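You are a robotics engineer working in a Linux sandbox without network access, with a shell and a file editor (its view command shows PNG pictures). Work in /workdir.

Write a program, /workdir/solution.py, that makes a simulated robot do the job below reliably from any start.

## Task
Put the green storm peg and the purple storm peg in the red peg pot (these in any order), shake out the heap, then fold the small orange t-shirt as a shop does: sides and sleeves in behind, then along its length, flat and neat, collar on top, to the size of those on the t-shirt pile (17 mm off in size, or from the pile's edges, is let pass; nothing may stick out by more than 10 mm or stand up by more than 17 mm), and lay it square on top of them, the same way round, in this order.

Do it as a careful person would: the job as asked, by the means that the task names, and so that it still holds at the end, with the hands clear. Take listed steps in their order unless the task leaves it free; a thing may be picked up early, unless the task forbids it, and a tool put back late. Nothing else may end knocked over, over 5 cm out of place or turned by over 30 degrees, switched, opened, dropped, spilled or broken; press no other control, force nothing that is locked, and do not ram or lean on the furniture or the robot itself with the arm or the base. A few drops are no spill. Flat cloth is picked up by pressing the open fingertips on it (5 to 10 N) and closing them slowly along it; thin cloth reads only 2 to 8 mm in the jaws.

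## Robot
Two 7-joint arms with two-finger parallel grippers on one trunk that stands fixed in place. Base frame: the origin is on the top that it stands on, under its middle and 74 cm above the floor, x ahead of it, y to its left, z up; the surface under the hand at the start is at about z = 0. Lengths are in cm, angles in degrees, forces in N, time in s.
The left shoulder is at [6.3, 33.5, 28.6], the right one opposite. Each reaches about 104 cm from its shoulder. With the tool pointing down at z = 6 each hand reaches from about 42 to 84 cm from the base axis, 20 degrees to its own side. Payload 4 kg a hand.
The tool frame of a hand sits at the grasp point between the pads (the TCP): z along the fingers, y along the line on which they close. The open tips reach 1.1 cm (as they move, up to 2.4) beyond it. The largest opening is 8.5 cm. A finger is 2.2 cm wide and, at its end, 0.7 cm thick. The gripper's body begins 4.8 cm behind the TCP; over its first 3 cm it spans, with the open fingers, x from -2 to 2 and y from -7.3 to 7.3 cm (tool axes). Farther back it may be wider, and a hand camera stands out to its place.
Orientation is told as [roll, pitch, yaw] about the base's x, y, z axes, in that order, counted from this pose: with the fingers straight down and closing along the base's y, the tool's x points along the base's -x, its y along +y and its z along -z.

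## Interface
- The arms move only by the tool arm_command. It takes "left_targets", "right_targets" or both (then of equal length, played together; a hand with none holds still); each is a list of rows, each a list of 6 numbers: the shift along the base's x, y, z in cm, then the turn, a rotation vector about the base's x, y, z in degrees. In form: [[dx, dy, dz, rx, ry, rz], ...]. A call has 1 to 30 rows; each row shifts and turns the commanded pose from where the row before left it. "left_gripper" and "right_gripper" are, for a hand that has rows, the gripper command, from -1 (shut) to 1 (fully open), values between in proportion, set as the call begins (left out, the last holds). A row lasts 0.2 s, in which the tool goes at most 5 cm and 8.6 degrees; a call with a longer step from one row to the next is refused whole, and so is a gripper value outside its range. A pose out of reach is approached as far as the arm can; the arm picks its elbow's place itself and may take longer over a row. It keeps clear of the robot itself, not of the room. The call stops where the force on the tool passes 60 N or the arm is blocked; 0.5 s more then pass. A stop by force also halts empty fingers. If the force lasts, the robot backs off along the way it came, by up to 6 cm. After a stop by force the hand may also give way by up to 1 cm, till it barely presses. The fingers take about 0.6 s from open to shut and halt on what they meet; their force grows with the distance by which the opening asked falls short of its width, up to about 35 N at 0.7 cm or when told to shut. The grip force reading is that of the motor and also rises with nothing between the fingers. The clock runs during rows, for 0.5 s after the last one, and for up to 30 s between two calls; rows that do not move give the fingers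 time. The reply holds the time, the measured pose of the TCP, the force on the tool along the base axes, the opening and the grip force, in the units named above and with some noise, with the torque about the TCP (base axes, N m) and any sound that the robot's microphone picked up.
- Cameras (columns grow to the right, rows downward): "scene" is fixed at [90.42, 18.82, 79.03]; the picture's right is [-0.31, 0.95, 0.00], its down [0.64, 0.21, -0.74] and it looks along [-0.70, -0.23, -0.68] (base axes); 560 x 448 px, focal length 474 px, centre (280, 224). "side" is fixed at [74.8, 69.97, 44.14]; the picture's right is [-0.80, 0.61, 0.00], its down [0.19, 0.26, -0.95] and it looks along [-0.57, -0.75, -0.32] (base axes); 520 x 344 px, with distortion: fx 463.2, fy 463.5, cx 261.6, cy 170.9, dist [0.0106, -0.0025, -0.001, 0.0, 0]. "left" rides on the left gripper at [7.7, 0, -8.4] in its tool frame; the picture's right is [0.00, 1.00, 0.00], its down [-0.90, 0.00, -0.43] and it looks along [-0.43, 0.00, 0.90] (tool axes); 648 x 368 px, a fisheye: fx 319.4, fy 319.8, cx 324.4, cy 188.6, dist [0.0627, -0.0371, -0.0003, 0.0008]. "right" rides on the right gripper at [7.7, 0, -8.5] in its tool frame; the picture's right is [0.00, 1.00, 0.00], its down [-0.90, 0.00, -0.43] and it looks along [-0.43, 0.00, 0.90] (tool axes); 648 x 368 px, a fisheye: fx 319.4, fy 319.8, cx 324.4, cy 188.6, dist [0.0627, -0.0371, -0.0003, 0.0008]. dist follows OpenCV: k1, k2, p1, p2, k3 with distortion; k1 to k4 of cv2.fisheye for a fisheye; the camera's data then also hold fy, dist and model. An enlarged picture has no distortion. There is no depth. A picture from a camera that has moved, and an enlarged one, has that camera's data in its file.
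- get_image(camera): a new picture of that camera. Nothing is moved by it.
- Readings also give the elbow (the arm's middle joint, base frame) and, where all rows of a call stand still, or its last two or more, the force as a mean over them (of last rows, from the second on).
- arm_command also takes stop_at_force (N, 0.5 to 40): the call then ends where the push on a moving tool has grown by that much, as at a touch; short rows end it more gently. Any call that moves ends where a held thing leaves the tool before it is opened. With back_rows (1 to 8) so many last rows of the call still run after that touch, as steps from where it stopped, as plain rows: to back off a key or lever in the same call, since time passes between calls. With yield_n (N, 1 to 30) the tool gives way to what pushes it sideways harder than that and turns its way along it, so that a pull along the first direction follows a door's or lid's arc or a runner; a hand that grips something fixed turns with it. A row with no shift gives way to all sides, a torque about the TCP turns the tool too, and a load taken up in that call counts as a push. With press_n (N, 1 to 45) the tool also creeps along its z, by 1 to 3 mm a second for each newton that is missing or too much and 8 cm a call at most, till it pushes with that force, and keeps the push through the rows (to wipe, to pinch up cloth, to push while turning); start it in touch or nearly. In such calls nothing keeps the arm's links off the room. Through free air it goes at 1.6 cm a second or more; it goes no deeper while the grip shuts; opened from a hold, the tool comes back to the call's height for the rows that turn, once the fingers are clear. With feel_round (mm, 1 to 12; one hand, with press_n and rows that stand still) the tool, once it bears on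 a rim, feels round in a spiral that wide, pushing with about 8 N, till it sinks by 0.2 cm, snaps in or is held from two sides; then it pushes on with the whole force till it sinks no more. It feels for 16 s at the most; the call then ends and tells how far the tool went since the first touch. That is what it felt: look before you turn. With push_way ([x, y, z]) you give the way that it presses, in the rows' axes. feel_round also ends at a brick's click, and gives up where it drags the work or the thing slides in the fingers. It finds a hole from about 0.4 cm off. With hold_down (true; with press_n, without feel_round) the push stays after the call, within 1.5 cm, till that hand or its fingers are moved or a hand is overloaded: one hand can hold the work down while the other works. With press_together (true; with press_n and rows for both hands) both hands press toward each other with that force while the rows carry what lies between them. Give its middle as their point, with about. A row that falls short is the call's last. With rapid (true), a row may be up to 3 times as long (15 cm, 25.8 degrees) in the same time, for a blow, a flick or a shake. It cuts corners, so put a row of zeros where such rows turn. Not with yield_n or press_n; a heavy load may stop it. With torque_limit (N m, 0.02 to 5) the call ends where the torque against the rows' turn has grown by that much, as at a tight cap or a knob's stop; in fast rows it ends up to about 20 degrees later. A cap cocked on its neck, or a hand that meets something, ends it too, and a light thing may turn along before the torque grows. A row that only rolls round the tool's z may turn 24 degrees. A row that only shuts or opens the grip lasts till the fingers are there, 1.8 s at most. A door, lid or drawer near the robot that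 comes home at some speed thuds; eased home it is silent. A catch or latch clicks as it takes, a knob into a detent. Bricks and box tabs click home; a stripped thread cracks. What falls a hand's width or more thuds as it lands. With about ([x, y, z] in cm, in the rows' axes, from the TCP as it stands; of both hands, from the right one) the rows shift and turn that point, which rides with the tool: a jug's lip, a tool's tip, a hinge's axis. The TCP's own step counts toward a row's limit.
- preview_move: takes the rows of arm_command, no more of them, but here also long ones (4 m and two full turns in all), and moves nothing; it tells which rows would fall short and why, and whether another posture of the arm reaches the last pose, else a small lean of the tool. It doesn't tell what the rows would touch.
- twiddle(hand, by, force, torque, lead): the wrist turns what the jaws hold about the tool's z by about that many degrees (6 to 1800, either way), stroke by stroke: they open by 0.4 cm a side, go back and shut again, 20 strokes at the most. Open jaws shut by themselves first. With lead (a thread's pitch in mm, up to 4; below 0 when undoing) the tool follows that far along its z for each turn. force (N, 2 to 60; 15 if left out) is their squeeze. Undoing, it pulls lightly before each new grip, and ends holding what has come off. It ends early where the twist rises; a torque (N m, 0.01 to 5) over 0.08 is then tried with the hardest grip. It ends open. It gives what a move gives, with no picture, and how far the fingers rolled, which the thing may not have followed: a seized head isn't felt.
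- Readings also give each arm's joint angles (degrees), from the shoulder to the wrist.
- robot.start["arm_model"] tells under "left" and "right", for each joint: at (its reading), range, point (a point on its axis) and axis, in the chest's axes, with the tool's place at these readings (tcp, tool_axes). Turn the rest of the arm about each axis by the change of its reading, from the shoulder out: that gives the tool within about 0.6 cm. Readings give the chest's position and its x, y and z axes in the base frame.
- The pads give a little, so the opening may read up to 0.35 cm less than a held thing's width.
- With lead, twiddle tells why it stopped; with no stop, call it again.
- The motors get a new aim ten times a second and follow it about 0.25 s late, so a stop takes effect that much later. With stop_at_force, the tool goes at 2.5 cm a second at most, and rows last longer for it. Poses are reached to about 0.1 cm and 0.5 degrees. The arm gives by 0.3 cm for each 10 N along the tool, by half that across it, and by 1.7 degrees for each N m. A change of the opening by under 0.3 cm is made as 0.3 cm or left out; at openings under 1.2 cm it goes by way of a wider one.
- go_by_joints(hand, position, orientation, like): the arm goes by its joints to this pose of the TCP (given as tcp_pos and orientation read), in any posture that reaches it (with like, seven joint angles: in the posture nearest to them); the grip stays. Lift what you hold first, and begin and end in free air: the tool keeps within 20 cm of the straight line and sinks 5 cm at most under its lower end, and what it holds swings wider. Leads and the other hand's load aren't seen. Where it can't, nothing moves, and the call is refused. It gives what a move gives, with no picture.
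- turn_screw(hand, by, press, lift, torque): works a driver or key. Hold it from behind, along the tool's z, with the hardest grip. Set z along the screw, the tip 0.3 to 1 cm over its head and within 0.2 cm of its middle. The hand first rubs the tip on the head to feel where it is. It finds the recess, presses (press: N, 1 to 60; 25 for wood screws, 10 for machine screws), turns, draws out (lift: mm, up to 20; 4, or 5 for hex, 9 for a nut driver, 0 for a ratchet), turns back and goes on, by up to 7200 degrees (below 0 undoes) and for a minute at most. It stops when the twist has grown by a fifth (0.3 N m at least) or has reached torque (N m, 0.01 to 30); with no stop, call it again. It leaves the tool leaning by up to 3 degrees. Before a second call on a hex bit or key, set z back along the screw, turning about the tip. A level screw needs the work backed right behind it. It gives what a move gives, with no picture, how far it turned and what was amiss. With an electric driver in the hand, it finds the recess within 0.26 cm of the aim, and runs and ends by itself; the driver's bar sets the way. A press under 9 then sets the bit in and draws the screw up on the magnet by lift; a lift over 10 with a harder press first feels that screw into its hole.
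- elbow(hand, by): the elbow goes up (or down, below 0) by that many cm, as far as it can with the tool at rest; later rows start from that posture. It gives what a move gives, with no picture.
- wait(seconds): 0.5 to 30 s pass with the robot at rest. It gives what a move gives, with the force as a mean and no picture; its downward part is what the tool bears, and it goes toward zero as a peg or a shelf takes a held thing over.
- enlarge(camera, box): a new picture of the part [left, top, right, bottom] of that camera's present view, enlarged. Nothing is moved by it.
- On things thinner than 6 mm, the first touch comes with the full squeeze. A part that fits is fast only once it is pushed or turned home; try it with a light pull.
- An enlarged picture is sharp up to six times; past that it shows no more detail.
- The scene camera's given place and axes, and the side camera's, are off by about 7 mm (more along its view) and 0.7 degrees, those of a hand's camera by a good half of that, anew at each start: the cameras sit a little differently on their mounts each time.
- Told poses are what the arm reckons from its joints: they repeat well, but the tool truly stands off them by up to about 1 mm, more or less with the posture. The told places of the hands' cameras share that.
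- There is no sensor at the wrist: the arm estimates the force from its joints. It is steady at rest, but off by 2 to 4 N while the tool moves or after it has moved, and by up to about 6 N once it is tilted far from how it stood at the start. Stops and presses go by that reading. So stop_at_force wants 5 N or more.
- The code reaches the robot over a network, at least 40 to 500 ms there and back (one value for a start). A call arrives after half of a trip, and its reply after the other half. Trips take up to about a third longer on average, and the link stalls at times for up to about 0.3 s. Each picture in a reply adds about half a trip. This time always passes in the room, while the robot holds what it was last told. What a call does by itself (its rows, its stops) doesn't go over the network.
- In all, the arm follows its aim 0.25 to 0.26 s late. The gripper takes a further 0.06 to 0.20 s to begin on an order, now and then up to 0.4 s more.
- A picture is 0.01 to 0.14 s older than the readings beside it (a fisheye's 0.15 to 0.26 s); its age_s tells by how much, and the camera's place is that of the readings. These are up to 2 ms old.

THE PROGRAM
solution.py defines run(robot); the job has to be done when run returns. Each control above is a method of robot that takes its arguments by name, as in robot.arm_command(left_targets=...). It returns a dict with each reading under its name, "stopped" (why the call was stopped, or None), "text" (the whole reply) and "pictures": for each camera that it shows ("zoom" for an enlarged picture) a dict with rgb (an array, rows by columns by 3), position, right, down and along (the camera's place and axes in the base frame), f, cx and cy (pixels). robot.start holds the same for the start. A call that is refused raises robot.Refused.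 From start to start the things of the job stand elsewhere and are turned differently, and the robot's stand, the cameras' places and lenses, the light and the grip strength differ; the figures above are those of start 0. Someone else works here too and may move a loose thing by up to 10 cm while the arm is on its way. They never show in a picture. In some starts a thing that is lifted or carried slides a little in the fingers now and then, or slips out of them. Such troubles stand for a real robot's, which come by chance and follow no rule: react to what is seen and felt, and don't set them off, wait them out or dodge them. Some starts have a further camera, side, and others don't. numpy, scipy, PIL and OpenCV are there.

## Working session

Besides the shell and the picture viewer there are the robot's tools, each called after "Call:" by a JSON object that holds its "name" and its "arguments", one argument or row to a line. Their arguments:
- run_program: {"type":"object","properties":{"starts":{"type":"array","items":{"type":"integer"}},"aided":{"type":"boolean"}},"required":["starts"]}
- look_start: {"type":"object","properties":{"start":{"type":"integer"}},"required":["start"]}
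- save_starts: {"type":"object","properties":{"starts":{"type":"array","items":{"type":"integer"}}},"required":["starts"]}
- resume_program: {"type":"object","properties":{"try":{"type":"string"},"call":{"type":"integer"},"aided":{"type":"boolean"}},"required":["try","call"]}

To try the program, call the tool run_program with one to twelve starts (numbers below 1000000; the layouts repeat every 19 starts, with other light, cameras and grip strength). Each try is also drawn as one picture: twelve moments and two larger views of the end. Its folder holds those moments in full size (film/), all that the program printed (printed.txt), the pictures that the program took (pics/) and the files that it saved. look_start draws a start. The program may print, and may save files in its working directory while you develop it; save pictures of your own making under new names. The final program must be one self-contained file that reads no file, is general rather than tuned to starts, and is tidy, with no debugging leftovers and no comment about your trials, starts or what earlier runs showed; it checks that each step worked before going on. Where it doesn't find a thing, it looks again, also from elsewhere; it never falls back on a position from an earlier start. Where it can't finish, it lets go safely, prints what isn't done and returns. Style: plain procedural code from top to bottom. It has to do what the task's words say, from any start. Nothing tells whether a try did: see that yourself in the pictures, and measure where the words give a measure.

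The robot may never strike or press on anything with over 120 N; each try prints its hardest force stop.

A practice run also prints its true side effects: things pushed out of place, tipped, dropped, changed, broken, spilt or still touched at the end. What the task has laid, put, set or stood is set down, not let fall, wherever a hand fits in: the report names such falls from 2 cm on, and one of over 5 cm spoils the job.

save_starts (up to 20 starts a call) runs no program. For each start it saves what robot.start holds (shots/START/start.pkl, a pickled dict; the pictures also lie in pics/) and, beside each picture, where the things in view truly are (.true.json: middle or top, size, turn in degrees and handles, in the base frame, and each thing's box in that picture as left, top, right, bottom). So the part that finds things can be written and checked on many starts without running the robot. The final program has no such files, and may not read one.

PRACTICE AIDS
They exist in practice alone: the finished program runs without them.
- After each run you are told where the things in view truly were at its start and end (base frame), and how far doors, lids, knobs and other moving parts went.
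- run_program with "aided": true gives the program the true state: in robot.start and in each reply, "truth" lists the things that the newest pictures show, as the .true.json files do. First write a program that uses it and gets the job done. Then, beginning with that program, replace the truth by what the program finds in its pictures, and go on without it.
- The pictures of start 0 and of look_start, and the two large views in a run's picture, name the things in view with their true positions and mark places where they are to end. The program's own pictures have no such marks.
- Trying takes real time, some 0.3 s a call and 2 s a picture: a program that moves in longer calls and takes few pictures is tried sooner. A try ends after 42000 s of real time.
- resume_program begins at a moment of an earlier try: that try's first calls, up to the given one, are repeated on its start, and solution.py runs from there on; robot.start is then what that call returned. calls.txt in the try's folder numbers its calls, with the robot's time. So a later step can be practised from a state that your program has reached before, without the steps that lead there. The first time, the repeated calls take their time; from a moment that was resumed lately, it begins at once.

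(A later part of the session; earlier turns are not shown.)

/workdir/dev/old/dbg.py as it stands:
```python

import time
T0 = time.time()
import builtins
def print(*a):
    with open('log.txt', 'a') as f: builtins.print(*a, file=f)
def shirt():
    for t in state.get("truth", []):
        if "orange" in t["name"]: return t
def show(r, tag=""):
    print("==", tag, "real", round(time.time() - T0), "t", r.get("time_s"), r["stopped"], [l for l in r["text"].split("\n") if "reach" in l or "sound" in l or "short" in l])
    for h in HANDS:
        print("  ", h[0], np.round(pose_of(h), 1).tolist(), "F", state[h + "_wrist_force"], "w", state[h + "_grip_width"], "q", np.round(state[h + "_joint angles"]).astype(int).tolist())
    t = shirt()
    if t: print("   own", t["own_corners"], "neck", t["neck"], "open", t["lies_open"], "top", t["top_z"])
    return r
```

```bash
cd /workdir/dev; ls; wc -l p*.py r_all.py dbg.py; cat mk.sh; cat p1_arms.py
```

```text
_b.py
base.py
base0.py
dbg.py
e1.py
e2.py
e3.py
f1.py
f2.py
fake.py
kin.py
lg.py
log.txt
mk.sh
mont.py
old
p1_arms.py
p2_see.py
p3_pegs.py
p4_cloth.py
r_all.py
r_pegs.py
r_probe.py
sm.py
t1.py
t2.py
t3.py
t4.py
t5.py
t6.py
t7.py
t8.py
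top0.py
util.py
views.py
vis.py
vw.py
  170 p1_arms.py
  237 p2_see.py
  173 p3_pegs.py
  236 p4_cloth.py
   61 r_all.py
   43 dbg.py
  920 total
#!/bin/bash
cd /workdir/dev; cat "$@" > ../solution.py; python3 -m py_compile ../solution.py; date
"""Pegs into their pot; then a heaped t-shirt is shaken out, folded and laid on the pile.

Lengths are in cm, angles in degrees. Points and directions on the table are complex numbers x + iy.
"""
from contextlib import suppress
from functools import partial
from itertools import combinations

import cv2
import numpy as np
from scipy import ndimage, optimize
from scipy.spatial import cKDTree
from scipy.spatial.transform import Rotation

HANDS = ("left", "right")
SIDE = {"left": 1, "right": -1}
OTHER = {"left": "right", "right": "left"}
SHOULDER = {"left": 6 + 33j, "right": 6 - 33j}
SHOULDER_Z, UPPER_ARM, FOREARM, HAND = 28.6, 42.1, 31.4, 33.3
TIP = 2.3  # the fingertips' reach beyond the TCP
DOWN = np.diag([-1.0, 1.0, -1.0])
OPEN = 8.5

readings = {}
mounts = {hand: np.zeros(6) for hand in HANDS}
table = {}


class Setback(Exception):
    """A step did not work."""


# ---------------------------------------------------------------- arms

def unit(v):
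    return v / (abs(v) + 1e-9)


def turn(degrees):
    return np.exp(1j * np.radians(degrees))


def wrap(angle):
    return (angle + 180) % 360 - 180


def pose(point, z, yaw, lean=0j):
    """Where the fingertips are, the hand's yaw, and the way and angle that the fingers lean."""
    return np.array([point.real, point.imag, z, yaw, lean.real, lean.imag])


def spot(p):
    return p[0] + 1j * p[1]


def raised(p, by):
    return p + [0, 0, by, 0, 0, 0]


def tool_axes(p):
    lean = Rotation.from_rotvec([p[5], -p[4], 0], degrees=True)
    return (lean * Rotation.from_euler("z", p[3], degrees=True)).as_matrix() @ DOWN


def tcp(p):
    return p[:3] - TIP * tool_axes(p)[:, 2]


def easy_yaw(hand, point):
    """The yaw at which the last joint is in the middle of its range."""
    return 180 + np.angle(point - SHOULDER[hand], deg=True)


def pose_of(hand):
    axes = Rotation.from_euler("xyz", readings[hand + "_orientation"], degrees=True).as_matrix() @ DOWN
    along = axes[:, 2]
    lean = unit(spot(along)) * np.degrees(np.arctan2(abs(spot(along)), -along[2]))
    level = Rotation.from_rotvec([-lean.imag, lean.real, 0], degrees=True).as_matrix() @ axes @ DOWN
    tip = readings[hand + "_tcp_pos"] + TIP * along
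    about = easy_yaw(hand, spot(tip - HAND * along)) - SIDE[hand] * readings[hand + "_joint angles"][6]
    return pose(spot(tip), tip[2], about + wrap(np.angle(spot(level[:, 0]), deg=True) - about), lean)


def leaned(hand, p, way=None, most=60):
    """The pose, leaned along a way as little as the arm needs to get there; None if that does not help."""
    way = unit(spot(p) - SHOULDER[hand]) if way is None else way
    leans = spot(p[4:]) + way * np.array(sorted(range(-most, most + 1), key=abs))
    out, down = leans / (abs(leans) + 1e-9) * np.sin(np.radians(abs(leans))), np.cos(np.radians(abs(leans)))
    level, height = spot(p) - HAND * out - SHOULDER[hand], p[2] + HAND * down - SHOULDER_Z
    far = np.hypot(abs(level), height)
    bend = np.arccos(np.clip((FOREARM ** 2 + far ** 2 - UPPER_ARM ** 2) / (2 * FOREARM * far), -1, 1))
    rise = np.arctan2(height, abs(level)) - bend
    wrist = np.cos(rise) * (out / unit(level)).real - np.sin(rise) * down
    good = (far > 26) & (far < 71) & (abs(level) > 14) & (wrist > np.cos(np.radians(111)))
    return pose(spot(p), p[2], p[3], leans[good.argmax()]) if good.any() else None


def within_reach(hand, p):
    better = leaned(hand, p)
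    return p if better is None else better


def note(reply):
    readings.update({k: v for k, v in reply.items() if k != "pictures"})
    return reply


def jaws(width):
    return float(np.clip(2 * width / OPEN - 1, -1, 1))


def row_between(a, b):
    rotation = Rotation.from_matrix(tool_axes(b) @ tool_axes(a).T).as_rotvec(degrees=True)
    return [float(v) for v in np.r_[tcp(b) - tcp(a), rotation]]


def move(robot, ways, widths=None, step=4.4, twist=8.2, **options):
    """Take each hand through its poses, all hands in step. True if no stop cut that short."""
    last = {h: pose_of(h) for h in ways}
    wished = dict(last)
    rows = {h: [] for h in ways}
    legs = len(next(iter(ways.values())))
    for leg, pace in enumerate(np.broadcast_to(step, legs)):
        lines = {h: np.array([last[h]] + [within_reach(h, p) for p in np.linspace(wished[h], ways[h][leg], 9)[1:]]) for h in ways}
        shifts = np.diff(list(lines.values()), axis=1)
        effort = np.maximum(np.linalg.norm(shifts[..., :3], axis=2) / pace, np.linalg.norm(shifts[..., 3:], axis=2) / twist)
        clock = np.r_[0, np.cumsum(effort.max(0) + 1e-6)]
        ticks = np.linspace(0, clock[-1], int(np.ceil(clock[-1])) + 1)
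        for h, line in lines.items():
            line = np.array([np.interp(ticks, clock, column) for column in line.T]).T
            rows[h] += [row_between(a, b) for a, b in zip(line, line[1:])]
            last[h], wished[h] = line[-1], ways[h][leg]
    for first in range(0, len(rows[h]), 30):
        call = {h + "_targets": r[first:first + 30] for h, r in rows.items()}
        call.update({h + "_gripper": jaws(w) for h, w in (widths or {}).items()})
        if note(robot.arm_command(**call, **options))["stopped"]:
            return False
    return True


def arrived(goals, within=1.0):
    return all(np.linalg.norm(pose_of(h)[:3] - p[:3]) < within for h, p in goals.items())


def grip(robot, hands, width, rows=1, **options):
    call = {h + "_targets": [[0.0] * 6] * rows for h in hands}
    call.update({h + "_gripper": jaws(width) for h in hands})
    note(robot.arm_command(**call, **options))


def swing_to(robot, hand, p):
    """Go by joints, into the arm's ordinary posture."""
    angles = Rotation.from_matrix(tool_axes(p) @ DOWN).as_euler("xyz", degrees=True)
    with suppress(robot.Refused):
        note(robot.go_by_joints(hand=hand, position=tcp(p).tolist(), orientation=angles.tolist(), like=[0, 10, 0, 85, 0, 70, 0]))


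def yaws_for(hand, points, closings, others=()):
    """Yaws that close the jaws along these directions at these points, easy on the wrist and with room for the camera."""
    points = np.array(points)
    yaws = np.degrees(np.unwrap(np.angle(closings))) - 90
    obstacles = np.array([0j, *SHOULDER.values(), *others])

    def cost(choice):
        room = abs((points - 8 * turn(choice))[:, None] - obstacles).min()
        return abs(choice - easy_yaw(hand, points)).max() + 25 * max(0, 13 - room)

    return min((yaws + 180 * k for k in range(-1, 5)), key=cost)
```

```bash
cd /workdir/dev; cat p2_see.py
```

```text
# ---------------------------------------------------------------- cameras

PX = 5  # pixels per cm in views from above
CORNER = -4 - 62j
GRID = CORNER + (np.arange(78 * PX)[:, None] + 1j * np.arange(140 * PX)) / PX

# Hue range, least saturation.
ORANGE, YELLOW, RED = (6, 17, 105), (19, 34, 100), (168, 185, 100)
PEGS = {"green": (45, 82, 65), "purple": (122, 160, 55)}


def remounted(cam, fix):
    axes = np.array([cam["right"], cam["down"], cam["along"]])
    right, down, along = Rotation.from_rotvec(fix[3:], degrees=True).as_matrix() @ axes
    return dict(cam, position=cam["position"] + fix[:3] @ axes, right=right, down=down, along=along)


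def picture(robot, hand):
    return remounted(robot.get_image(camera=hand)["pictures"][hand], mounts[hand])


def lens(cam, angle):
    return 1 + sum(k * angle ** (2 * n + 2) for n, k in enumerate(cam["dist"]))


def project(cam, points, z):
    d = np.stack([points.real, points.imag, np.full(points.shape, z)], -1) - cam["position"]
    off = d @ cam["right"] + 1j * (d @ cam["down"])
    angle = np.arctan2(abs(off), d @ cam["along"])
    off = unit(off) * np.where(angle < 1.3, angle * lens(cam, angle), 99)
    return np.float32(cam["cx"] + cam["f"] * off.real), np.float32(cam["cy"] + cam["fy"] * off.imag)


def rays(cam, pixels):
    off = (pixels[:, 0] - cam["cx"]) / cam["f"] + 1j * (pixels[:, 1] - cam["cy"]) / cam["fy"]
    angle = abs(off)
    for _ in range(6):
        angle = abs(off) / lens(cam, angle)
    off = unit(off) * np.sin(angle)
    return np.c_[off.real, off.imag, np.cos(angle)] @ np.array([cam["right"], cam["down"], cam["along"]])


def from_above(cam, z):
    """The picture redrawn as a map of the level z."""
    return cv2.remap(cam["rgb"], *project(cam, GRID, z), cv2.INTER_LINEAR)


def ray_gap(a, b, in_a, in_b):
    """By what angle the rays of matched pixels in two pictures miss each other."""
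    line = b["position"] - a["position"]
    ray_b = rays(b, in_b)
    across_a, across_b = np.cross(line, rays(a, in_a)), np.cross(line, ray_b)
    return np.degrees((across_a * ray_b).sum(1) / np.sqrt((across_a ** 2 + across_b ** 2).sum(1)))


def calibrate(views):
    """Find how the hand cameras sit on their mounts, from features that several views share."""
    sift = cv2.SIFT_create(contrastThreshold=0.015)
    features = []
    for _, cam in views:
        grey = cv2.cvtColor(cam["rgb"], cv2.COLOR_RGB2GRAY)
        points, looks = sift.detectAndCompute(grey[:len(grey) * 2 // 3 - 10], None)  # above the fingers
        features.append((np.array([p.pt for p in points]), looks))
    pairs = []
    for i, j in combinations(range(len(views)), 2):
        if min(len(features[i][0]), len(features[j][0])) < 10:
            continue
        best = cv2.BFMatcher().knnMatch(features[i][1], features[j][1], k=2)
        best = [a for a, b in best if a.distance < 0.8 * b.distance]
        in_i, in_j = features[i][0][[m.queryIdx for m in best]], features[j][0][[m.trainIdx for m in best]]
        near = abs(ray_gap(views[i][1], views[j][1], in_i, in_j)) < 1.5
        pairs.append((i, j, in_i[near], in_j[near]))

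    def gaps(fixes):
        cams = [remounted(cam, fixes[:6] if hand == "left" else fixes[6:]) for hand, cam in views]
        return np.concatenate([ray_gap(cams[i], cams[j], a, b) for i, j, a, b in pairs] + [0.1 * fixes] * 6)

    fixes = np.zeros(12)
    for scale in (0.5, 0.1):
        fixes = optimize.least_squares(gaps, fixes, loss="cauchy", f_scale=scale).x
    mounts.update(left=fixes[:6], right=fixes[6:])


# ---------------------------------------------------------------- shapes

def disc(radius):
    return cv2.getStructuringElement(cv2.MORPH_ELLIPSE, (2 * int(radius * PX) + 1,) * 2)


def grown(mask, radius):
    return cv2.dilate(np.uint8(mask), disc(radius)) > 0


def closed(mask, radius):
    return cv2.morphologyEx(np.uint8(mask), cv2.MORPH_CLOSE, disc(radius)) > 0


def coloured(view, colour):
    low, high, saturation = colour
    h, s, v = cv2.split(cv2.cvtColor(view, cv2.COLOR_RGB2HSV).astype(np.int16))
    return ((h - low) % 180 <= high - low) & (s > saturation) & (v > 20)


def blob(mask, thinnest):
    """The largest patch that is somewhere at least so thick, without its holes."""
    count, labels, stats, _ = cv2.connectedComponentsWithStats(cv2.morphologyEx(np.uint8(mask), cv2.MORPH_OPEN, disc(thinnest / 2)))
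    core = labels == 1 + stats[1:, cv2.CC_STAT_AREA].argmax() if count > 1 else labels > 0
    return ndimage.binary_fill_holes(mask & grown(core, thinnest * 0.6))


def area(mask):
    return mask.sum() / PX ** 2


def evenly(corners, gap=0.5):
    """Points at even gaps along a closed line."""
    line = np.r_[corners, corners[0]]
    gone = np.r_[0, np.cumsum(abs(np.diff(line)))]
    return np.interp(np.linspace(0, gone[-1], round(gone[-1] / gap), endpoint=False), gone, line)


def course(line):
    return unit(np.roll(line, -1) - np.roll(line, 1))


def outline(mask):
    """The mask's border, anticlockwise."""
    border = max(cv2.findContours(np.uint8(mask), cv2.RETR_EXTERNAL, cv2.CHAIN_APPROX_NONE)[0], key=len)[:, 0]
    line = ndimage.gaussian_filter1d(GRID[border[:, 1], border[:, 0]], 1.5, mode="wrap")
    line = line if (line.conj() * np.roll(line, -1)).imag.sum() > 0 else line[::-1]
    return evenly(line - 0.5j / PX * course(line))


def flat(points):
    return np.c_[points.real, points.imag]


def box(points):
    """Middle, long direction, length and width of the least rectangle round the points."""
    (x, y), (a, b), angle = cv2.minAreaRect(np.float32(flat(points)))
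    return x + 1j * y, turn(angle + 90 * (a < b)), max(a, b), min(a, b)


def align(shape, points, weights):
    """The origin and heading that lay the shape's points best on their partners."""
    a, b = np.average(shape, weights=weights), np.average(points, weights=weights)
    heading = unit((weights * (points - b) * (shape - a).conj()).sum())
    return b - heading * a, heading


def fit(shape, border, headings):
    """Lay a shape's outline on a border, heeding the parts that match; gives origin, heading and each point's miss."""
    tree, results = cKDTree(flat(border)), []
    for heading in headings:
        origin = border.mean() - heading * shape.mean()
        for scale in np.geomspace(5, 0.5, 25):
            miss, nearest = tree.query(flat(origin + heading * shape))
            origin, heading = align(shape, border[nearest], 1 / (1 + (miss / scale) ** 2) ** 2)
        results.append((origin, heading, miss))
    return min(results, key=lambda result: np.minimum(result[2], 1.5).sum())


# ---------------------------------------------------------------- things

POT_RIM, POT_RADIUS, PILE_TOP = 6.4, 5.1, 6.3


def find_table_edge(cam):
    profile = np.median(from_above(cam, 0)[:, abs(GRID[0].imag - 8) < 22], axis=1)
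    change = np.linalg.norm(profile[4:] - profile[:-4], axis=1)
    x = GRID[2:-2, 0].real
    return x[((change > 14) & (x > 48)).argmax()] + 0.3


def find_tray_side(cam, pot):
    """How far to the left the pot and what it stands on reach."""
    view = from_above(cam, 0.8)
    tint = cv2.GaussianBlur(cv2.cvtColor(view, cv2.COLOR_RGB2LAB), (5, 5), 0)[..., 1:].astype(float)
    near = (abs(GRID - pot) < 30) & (GRID.real > 13) & (GRID.real < table["edge"] - 1) & ~grown(coloured(view, ORANGE), 1)
    bare = np.median(tint[near & (GRID.imag > pot.imag)], axis=0)
    labels, _ = ndimage.label(cv2.morphologyEx(np.uint8(near & (np.linalg.norm(tint - bare, axis=-1) > 7)), cv2.MORPH_OPEN, disc(0.6)))
    tray = np.isin(labels, labels[abs(GRID - pot) < POT_RADIUS]) & (labels > 0)
    return np.max(GRID[tray].imag, initial=pot.imag + POT_RADIUS)


def find_pot(cam, region):
    """The middle of the pot, from the far half of its rim; on the near side the wall shows too."""
    points = GRID[blob(ndimage.binary_fill_holes(closed(coloured(from_above(cam, POT_RIM), RED) & region, 1.5)), 1.5)]
    if len(points) < 55 * PX ** 2:
        return None
    ways = unit(points.mean() - spot(cam["position"])) * turn(np.linspace(-90, 90, 13))
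    extents = (points[:, None] / ways).real.max(0)
    x, y, radius = np.linalg.lstsq(np.c_[flat(ways), np.ones(len(ways))], extents, rcond=None)[0]
    return x + 1j * y if abs(radius - POT_RADIUS) < 0.6 else None


def find_peg(name, cam, region):
    """Middle, long direction and length of what shows of a peg."""
    mask = blob(closed(coloured(from_above(cam, 1.5), PEGS[name]) & region, 0.9), 0.8)
    return box(GRID[mask])[:3] if 2 < area(mask) < 28 else None


def find_pile(cam, region):
    """Middle of the pile's top shirt, the direction of its collar, its length and width."""
    mask = blob(coloured(from_above(cam, PILE_TOP - 0.8), YELLOW) & region, 3)
    if area(mask) < 300:
        return None
    middle, heading, length, width = box(outline(mask))
    own = (GRID[mask] - middle) / heading
    collar = np.sign((own.real < 2 - length / 2).sum() - (own.real > length / 2 - 2).sum())  # the neck leaves its end emptier
    return middle, heading * (collar or 1), length, width


def find_cloth(cam, z=0.3):
    mask = blob(coloured(from_above(cam, z), ORANGE), 1.6)
    if area(mask) < 60:
        raise Setback("the shirt is not in view")
    return mask


# The shirt's left half, from the middle of the neck to the middle of the hem; the collar points along +1.
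HALF = np.array([-1.3, -1.1 + 3j, 5.3j, -0.9 + 6.4j, -4.5 + 13.8j, -11.2 + 24.6j, -19.1 + 19.4j, -17.9 + 16j, -43 + 15.2j, -43])
SLEEVE_TOP, SLEEVE_LOW, ARMPIT, HEM_CORNER = HALF[5:9]
LENGTH = 43
SHIRT = evenly(np.r_[HALF, HALF[-2:0:-1].conj()])


def find_neck(border):
    """The border's point in the middle of the neck, the collar's direction, and by what angle the border's course differs there."""
    steps = np.arange(-26, 27)
    apart = course(border)[(np.arange(len(border))[:, None] + steps) % len(border)] / course(SHIRT)[steps]
    headings = unit(apart.mean(1))
    misfits = np.angle(apart / headings[:, None], deg=True).std(1)
    k = misfits.argmin()
    return k, headings[k], misfits[k]
```

```bash
cd /workdir/dev; cat p4_cloth.py; cat r_all.py; cat dbg.py
```

```text
# ---------------------------------------------------------------- handling cloth

PILE_LENGTH, PILE_WIDTH = 22.9, 18.9


def holds_cloth(hand):
    return 0.05 < readings[hand + "_grip_width"] < 2.3


def find_room(robot):
    """Note how far the table is bare between the tray and the pile."""
    take_stock(robot, ("pile", "pot"))
    pile, heading = table["pile"][:2]
    table["left"] = pile.imag - (abs(heading.imag) * PILE_LENGTH + abs(heading.real) * PILE_WIDTH) / 2
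    table["right"] = find_tray_side(picture(robot, "right"), table["pot"])
    table["mid"] = (table["left"] + table["right"]) / 2


def bare(points, margin):
    return ((points.imag > table["right"] + margin - 2) & (points.imag < table["left"] - margin)
            & (points.real > 11) & (points.real < table["edge"] - 0.5))


def look(robot, y):
    glance(robot, {"left": pose(table["edge"] - 26 + 1j * y, 49.8, 180, 14), "right": pose(36 + 1j * (y - 38), 42, 180)})
    return picture(robot, "left")


def come_down(robot, places, width):
    """Bring the fingertips to press on these places."""
    places = {h: within_reach(h, p) for h, p in places.items()}
    places = {h: raised(p, 0.6 + 1.5 * np.sin(np.radians(abs(spot(p[4:]))))) for h, p in places.items()}
    move(robot, {h: [raised(p, 10), raised(p, 10), p] for h, p in places.items()}, {h: width for h in places}, step=[8, 8, 3], twist=15, rapid=True)
    if not arrived(places, 1.5):
        raise Setback("a place on the shirt is out of reach")
    grip(robot, places, width, 2, press_n=7)


def pinch(robot, places, width):
    come_down(robot, places, width)
    grip(robot, places, 0, 2, press_n=7)
    if not all(holds_cloth(h) for h in places):
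        raise Setback("a pinch missed the cloth")


def carry(robot, ways, holding=None, **options):
    if not move(robot, ways, **options) or not all(holds_cloth(h) for h in holding or ways):
        raise Setback("the cloth was lost or held up on the way")


def release(robot, hands, width=3.5, away=0j):
    here = {h: pose_of(h) for h in hands}
    move(robot, {h: [p, p, p, p + [away.real, away.imag, 5, 0, 0, 0], p + [away.real, away.imag, 12, 0, 0, 0]] for h, p in here.items()},
         {h: width for h in hands}, step=[1, 1, 1, 2.5, 4.4])


def drag(robot, pulls):
    """Slide the cloth over the table under pressed fingertips; each hand has a start and an end."""
    yaws = {h: np.clip(180, *(easy_yaw(h, a) + np.array([-60, 60]))) for h, (a, _) in pulls.items()}
    come_down(robot, {h: pose(a, 0, yaws[h]) for h, (a, _) in pulls.items()}, 2)
    move(robot, {h: [pose_of(h) + pose(b - a, 0, 0)] for h, (a, b) in pulls.items()}, step=2, press_n=7)
    move(robot, {h: [raised(pose_of(h), 12)] for h in pulls})


# ---------------------------------------------------------------- shaking out

def inward(mask, point):
    return unit(GRID[mask & (abs(GRID - point) < 5)].mean() - point)


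def take_tip(robot, hand, mask, score):
    """Pinch the cloth where its border scores best; gives the place, and the yaw that turns the cloth toward the other hand."""
    border = outline(mask)
    tip = border[(score(border) - 100 * ~bare(border, 3)).argmax()]
    way = inward(mask, tip)
    yaw = yaws_for(hand, [tip], [way])[0]
    pinch(robot, {hand: pose(tip + 1.2 * way, 0, yaw)}, 4)
    yaw += np.angle(-1j * SIDE[hand] / way, deg=True)
    return tip, np.clip(yaw, 45 - 25 * SIDE[hand], 315 - 25 * SIDE[hand])


def shake_out(robot, hand, mask, score, rounds):
    """Hang the shirt from one tip after another, each the farthest from the last, till it is held by a sleeve and a hem corner."""
    x, mid, yaws = table["edge"] - 17, table["mid"], {}
    glance(robot, {OTHER[hand]: pose(36 + 1j * (mid - 40 * SIDE[hand]), 36, 180)})
    _, yaws[hand] = take_tip(robot, hand, mask, score)
    for _ in range(rounds):
        other, side, yaw = OTHER[hand], SIDE[hand], yaws[hand]
        top, aside = pose(x + 1j * (mid - 18 * side), 58, yaw, -40j * side), pose(34 + 1j * (mid - 42 * side), 36, 180)
        carry(robot, {hand: [raised(pose_of(hand), 0.5), raised(pose_of(hand), 1), pose(x + 1j * mid, 48, yaw, -30j * side), top],
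                      other: [pose_of(other), pose_of(other), aside, aside]}, [hand], widths={other: OPEN})
        if hand == "left" or rounds == 1:
            carry(robot, {hand: [raised(top, -12), top, raised(top, -12), top, top]}, step=14, rapid=True)
        held = x + 1j * (mid + 21.5 * side)
        carry(robot, {hand: [pose(held, 13, yaw, -35j * side)], other: [pose(x - 8 + 1j * (mid - 14 * side), 36, 180, 14)]}, [hand], step=4)
        tip, yaws[other] = take_tip(robot, other, find_cloth(picture(robot, other)), lambda p: abs(p - held) * ((held - p).imag * side > 0))
        hand = other

    def stretched(x, z, span, lean):
        return {h: pose(x + 1j * (mid + SIDE[h] * span / 2), z, yaws[h], -1j * SIDE[h] * lean) for h in HANDS}

    carry(robot, {h: [p] for h, p in stretched(table["edge"] - 9, 33, abs(tip - held), 25).items()})
    move(robot, {h: [p] for h, p in stretched(table["edge"] - 9, 33, 55, 25).items()}, step=0.5, stop_at_force=6)
    span = min((pose_of("left") - pose_of("right"))[1] - 2, table["left"] - table["right"] - 5)
    print("span", span, abs(tip - held))
    way = [stretched(table["edge"] - 5, 30, span, 20), stretched(table["edge"] - 33.5, 4, span, 0)]
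    carry(robot, {h: [p[h] for p in way] for h in HANDS}, step=3.5)
    release(robot, HANDS)


def lay_out(robot, mask):
    """Lift the shirt by the top edges of its sleeves and lay it down with the collar over the table's edge."""
    border = outline(mask)
    neck, heading, misfit = find_neck(border)
    print("neck", border[neck], np.angle(heading, deg=True), misfit)
    if misfit > 14 or heading.real < 0.2:
        raise Setback("the shirt's neck does not show")
    places, yaws, spans = {}, {}, {}
    for h in HANDS:
        edge = np.roll(border, -neck)[SIDE[h] * np.arange(66)]
        ahead = course(border)[(neck + SIDE[h] * np.arange(66)) % len(border)] / heading
        tip = 36 + np.append(np.angle(ahead[36:] / 1j, deg=True) * SIDE[h] > 85, True).argmax()
        k = min(tip - 5, V["walk"])
        while k > 30 and not bare(edge[k] + 1.5j * ahead[k] * heading, 3):
            k -= 1
        way = 1j * unit(ahead[k - 3:k + 3].sum()) * heading
        pair = yaws_for(h, [edge[k], 40 + 1j * (table["mid"] + 20 * SIDE[h])], [way, -turn(25 * SIDE[h])], [table["pile"][0]])
        places[h], yaws[h], spans[h] = pose(edge[k] + 1.3 * way, 0, pair[0]), pair[1], SHIRT[k].imag - 1.5
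        print(h, "tip", tip, "k", k, edge[k], np.angle(way, deg=True), pair)
    pinch(robot, places, 4)
    y, end = lane(), table["edge"] - 1.5

    def hung(x, z, lean):
        return {h: pose(x + 1j * (y + SIDE[h] * spans[h]), z, yaws[h], -1j * SIDE[h] * lean) for h in HANDS}

    carry(robot, {h: [raised(pose_of(h), 10), hung(34, 44, 20)[h]] for h in HANDS})
    way = [hung(24, 42, 20), hung(34, 46, 20), hung(24, 42, 20), hung(24, 42, 20)]
    carry(robot, {h: [p[h] for p in way] for h in HANDS}, step=11, rapid=True)
    way = [hung(max(end - 35, 17), 40, 15), hung(max(end - 35, 17), 37, 15), hung(end - 3, 4.5, 0), hung(end, 1.5, 0)]
    carry(robot, {h: [p[h] for p in way] for h in HANDS}, step=3.5)
    release(robot, HANDS)


def lane():
    """Where the open shirt has room, as near as may be straight ahead of the robot."""
    spare = max(0, (table["left"] - table["right"]) / 2 - 26)
    return np.clip(0, table["mid"] - spare, table["mid"] + spare)


def home():
    """Where the middle of the shirt's top edge is to lie."""
    return max(table["edge"] - 0.5, 11.5 + LENGTH) + 1j * lane()


def corner_of(border, way):
    return border[(border / way).real.argmax()]


def pull_straight(robot, mask):
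    border = outline(mask)
    pulls = {}
    for h in HANDS:
        inside = 3 - 3j * SIDE[h]
        pulls[h] = corner_of(border, -1 + 0.6j * SIDE[h]) + inside, home() + sided(HEM_CORNER, SIDE[h]) + inside + 0.4j * SIDE[h]
    print("pulls", *pulls["left"], *pulls["right"])
    drag(robot, pulls)


def sided(point, side):
    return point.real + 1j * side * point.imag


# ---------------------------------------------------------------- folding

def fold_over(robot, ends, lean, rise=0.6, height=1.2):
    """Carry what the hands hold in an arc to these ends."""
    ways = {}
    for h, end in ends.items():
        start = pose_of(h)
        line = end - spot(start)
        ways[h] = [pose(spot(start) + line * (1 - np.cos(np.pi * t)) / 2, start[2] + height * t + (1 + rise * abs(line) / 2) * np.sin(np.pi * t),
                        start[3], spot(start[4:]) * (1 - t) - unit(line) * lean * t) for t in np.linspace(0, 1, 7)[1:]]
    carry(robot, ways, step=3.5)
    release(robot, ends, 3, 2 * unit(line))


def fold_side(robot, hand, origin, heading, crease):
    """Fold the hand's side of the shirt onto its back, along a line this far from the middle."""
    side = SIDE[hand]
    bites = {hand: -15 + 20.6j, OTHER[hand]: -LENGTH + 1.8 + 14j}
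    if V["across"]:
        bites = {hand: -15.3 + 21.2j, OTHER[hand]: -LENGTH + 1.3 + 14.4j}
    points = {h: origin + heading * sided(b, side) for h, b in bites.items()}
    closing = heading * (1j if V["across"] else 1)
    pinch(robot, {h: pose(p, 0, yaws_for(h, [p], [closing], [table["pile"][0]])[0]) for h, p in points.items()}, 3)
    ends = {h: origin + heading * sided(b.real + 1j * (2 * crease - b.imag + V["slack"]), side) for h, b in bites.items()}
    fold_over(robot, ends, V["lean"])


def side_line(border, origin, heading, side):
    """How far from the middle the shirt's side runs, near the shoulder and near the hem."""
    own = (border - origin) / heading
    own = own[(own.imag * side > 3) & (own.real < -6) & (own.real > 4 - LENGTH)]
    return np.polyval(np.polyfit(own.real, own.imag * side, 1), [-8, 4 - LENGTH])


def fold_hem(robot, mask):
    middle, heading, length, width = box(outline(mask))
    heading *= np.sign(heading.real)
    print("strip", middle, np.angle(heading, deg=True), length, width)
    hem = middle - heading * length / 2
    bites = {h: 1.2 + 1j * SIDE[h] * (width / 2 - 2.6) for h in HANDS}
    pinch(robot, {h: pose(hem + heading * b, 0.3, 180 + np.angle(heading, deg=True) + 70 * SIDE[h]) for h, b in bites.items()}, 4)
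    fold_over(robot, {h: hem + heading * (2 * (length - PILE_LENGTH) - b.conjugate() - V["hem"]) for h, b in bites.items()}, 30, 0.75, 2)


def lay_on_pile(robot, mask):
    middle, heading, length, width = box(outline(mask))
    if abs(heading.real) < 0.7:
        heading, length, width = heading * 1j, width, length
    heading *= np.sign(heading.real)
    print("folded", middle, np.angle(heading, deg=True), length, width)
    pile, collar = table["pile"][:2]
    across = {h: 1j * SIDE[h] * (width / 2 - 2.4) for h in HANDS}
    pinch(robot, {h: pose(middle + heading * (across[h] + 1.5 - length / 2), 0.8, 270 + np.angle(heading, deg=True)) for h in HANDS}, V["bite"])

    def held(point, z, way):
        return {h: pose(point + way * across[h], z, 270 + np.angle(way, deg=True)) for h in HANDS}

    end = pile - collar * (length / 2 - 1.5)
    way = [held(middle - 3 * heading, 16, heading), held(middle + 2 * heading, 33, heading), held(end + 22 * collar, PILE_TOP + 26, -collar)]
    carry(robot, {h: [p[h] for p in way] for h in HANDS}, step=3.5)
    way = [held(end + 21 * collar, PILE_TOP + 21, -collar), held(end + 2 * collar, PILE_TOP + 3.5, -collar), held(end, PILE_TOP + 1, -collar)]
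    carry(robot, {h: [p[h] for p in way] for h in HANDS}, step=2.5)
    release(robot, HANDS, V["bite"], -1.0 * collar)


V = [dict(walk=52, across=0, lean=0, slack=2.5, hem=2, bite=5),
     dict(walk=44, across=1, lean=0, slack=2.5, hem=2, bite=6),
     dict(walk=52, across=0, lean=40, slack=1.5, hem=2, bite=4),
     dict(walk=44, across=1, lean=30, slack=2.0, hem=2, bite=5),
     dict(walk=52, across=1, lean=30, slack=2.0, hem=2, bite=6),
     dict(walk=44, across=0, lean=40, slack=1.5, hem=2, bite=4)][START // 19 % 6]


def seen(robot, y, shape, z=0.3):
    cam = look(robot, y)
    mask = find_cloth(cam, z)
    origin, heading, miss = fit(shape, outline(mask), [1])
    print("fit", origin, np.angle(heading, deg=True), "area", area(mask), "miss", np.percentile(miss, [50, 80, 95, 100]))
    return mask, origin, heading


def run(robot):
    robot = Logged(robot)
    note(robot.start)
    print(V)
    survey(robot)
    print("left out", pot_pegs(robot))
    find_room(robot)
    print(table, mounts)
    for attempt in range(3):
        try:
            mask = find_cloth(look(robot, table["mid"]))
            shake_out(robot, "right", mask, lambda p: abs(p - GRID[mask].mean()), 3)
            lay_out(robot, find_cloth(look(robot, table["mid"])))
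            break
        except Setback as trouble:
            print("SETBACK", trouble)
            let_go(robot)
    try:
        pull_straight(robot, find_cloth(look(robot, lane())))
        mask, origin, heading = seen(robot, lane(), SHIRT)
        fold_side(robot, "right", origin, heading, 9.3)
        mask, origin, heading = seen(robot, lane(), SHIRT[SHIRT.imag > -5])
        print("right side", side_line(outline(mask), origin, heading, -1))
        if origin.imag > 3:
            a, b = origin + heading * (-37 - 6j), origin + heading * (-9 - 6j)
            drag(robot, {"left": (a, home().real - 37 - 6j), "right": (b, home().real - 9 - 6j)})
            mask, origin, heading = seen(robot, 0, SHIRT[SHIRT.imag > -5])
        first = side_line(outline(mask), origin, heading, -1)
        print("right side", first)
        fold_side(robot, "left", origin, heading, np.clip(18.6 - first.mean(), 8, 11))
        mask = find_cloth(look(robot, origin.imag), 0.7)
        print("sides", side_line(outline(mask), origin, heading, 1), side_line(outline(mask), origin, heading, -1))
        fold_hem(robot, mask)
        take_stock(robot, ("pile",))
        lay_on_pile(robot, find_cloth(look(robot, origin.imag), 1.2))
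    except Setback as trouble:
        print("SETBACK", trouble)
        let_go(robot)
    pile = table["pile"][0]
    glance(robot, {"right": pose(36 - 10j, 40, 180), "left": pose(pile - 8, 32, 180)})
    picture(robot, "left")
    glance(robot, {"left": pose(pile - 15j, 22, 90, 30j)})
    picture(robot, "left")
import time, os, builtins, traceback
T0 = time.time()
START = int(os.getcwd().split("start")[-1].split("_")[0]) if "start" in os.getcwd() else 0
def print(*a):
    with open('log.txt', 'a') as f: builtins.print(*[np.round(x, 1) if isinstance(x, (float, complex, np.ndarray)) else x for x in a], file=f)
def truth(name):
    for t in readings.get("truth", []):
        if name in t["name"]: return t
class Logged:
    def __init__(s, r): s.r, s.start, s.Refused, s.n = r, r.start, r.Refused, 0
    def __getattr__(s, name):
        def call(**k):
            import inspect
            r = getattr(s.r, name)(**k); s.n += 1
            who = "/".join(f"{f.function}" for f in inspect.stack(0)[1:5][::-1] if f.function not in ("run", "<module>", "<listcomp>", "main"))
            if name in ("get_image", "enlarge"):
                if "truth" in r: readings["truth"] = r["truth"]
                t = truth("orange")
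                print(s.n, who, k["camera"], *([] if not t else ["own", t["own_corners"], "neck", t["neck"], "open", t["lies_open"], "top", t["top_z"], {a: b for a, b in t.items() if a not in ("own_corners", "neck", "lies_open", "top_z", "name", "box", "centre", "corners")} or ""]))
                return r
            note(r)
            odd = [l[:150] for l in r["text"].split("\n") if any(w in l for w in ("reach", "sound", "short", "meet"))]
            hs = [h for h in HANDS if h + "_targets" in k or k.get("hand") == h]
            print(s.n, who, "t", r["time_s"], "real", round(time.time() - T0), r["stopped"] or "", odd or "", *[
                f'{h[0].upper()}{np.round(pose_of(h), 1).tolist()} w{r[h + "_grip_width"]} F{np.round(r[h + "_wrist_force"]).astype(int).tolist()} q{np.round(r[h + "_joint angles"]).astype(int).tolist()}'.replace(", ", ",").replace(".0,", ",") for h in hs])
            return r
        return call
def snap(robot, point, size=70):
    cam = robot.start["pictures"]["scene"]
    d = np.array([point.real, point.imag, 2]) - cam["position"]
    u, v = cam["cx"] + cam["f"] * (d @ cam["right"]) / (d @ cam["along"]), cam["cy"] + cam["f"] * (d @ cam["down"]) / (d @ cam["along"])
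    r = size / 2 * cam["f"] / (d @ cam["along"])
    H, W = cam["rgb"].shape[:2]
    with suppress(robot.Refused):
        robot.enlarge(camera="scene", box=[int(max(0, u - r)), int(max(0, v - r * .7)), int(min(W, u + r)), int(min(H, v + r * .7))])
_release, _look = release, look
def release(robot, hands, *a):
    snap(robot, 35 + 1j * np.mean([pose_of(h)[1] for h in hands]), 60)
    _release(robot, hands, *a)
def look(robot, y):
    cam = _look(robot, y)
    snap(robot, 35 + 1j * y, 60)
    return cam
```

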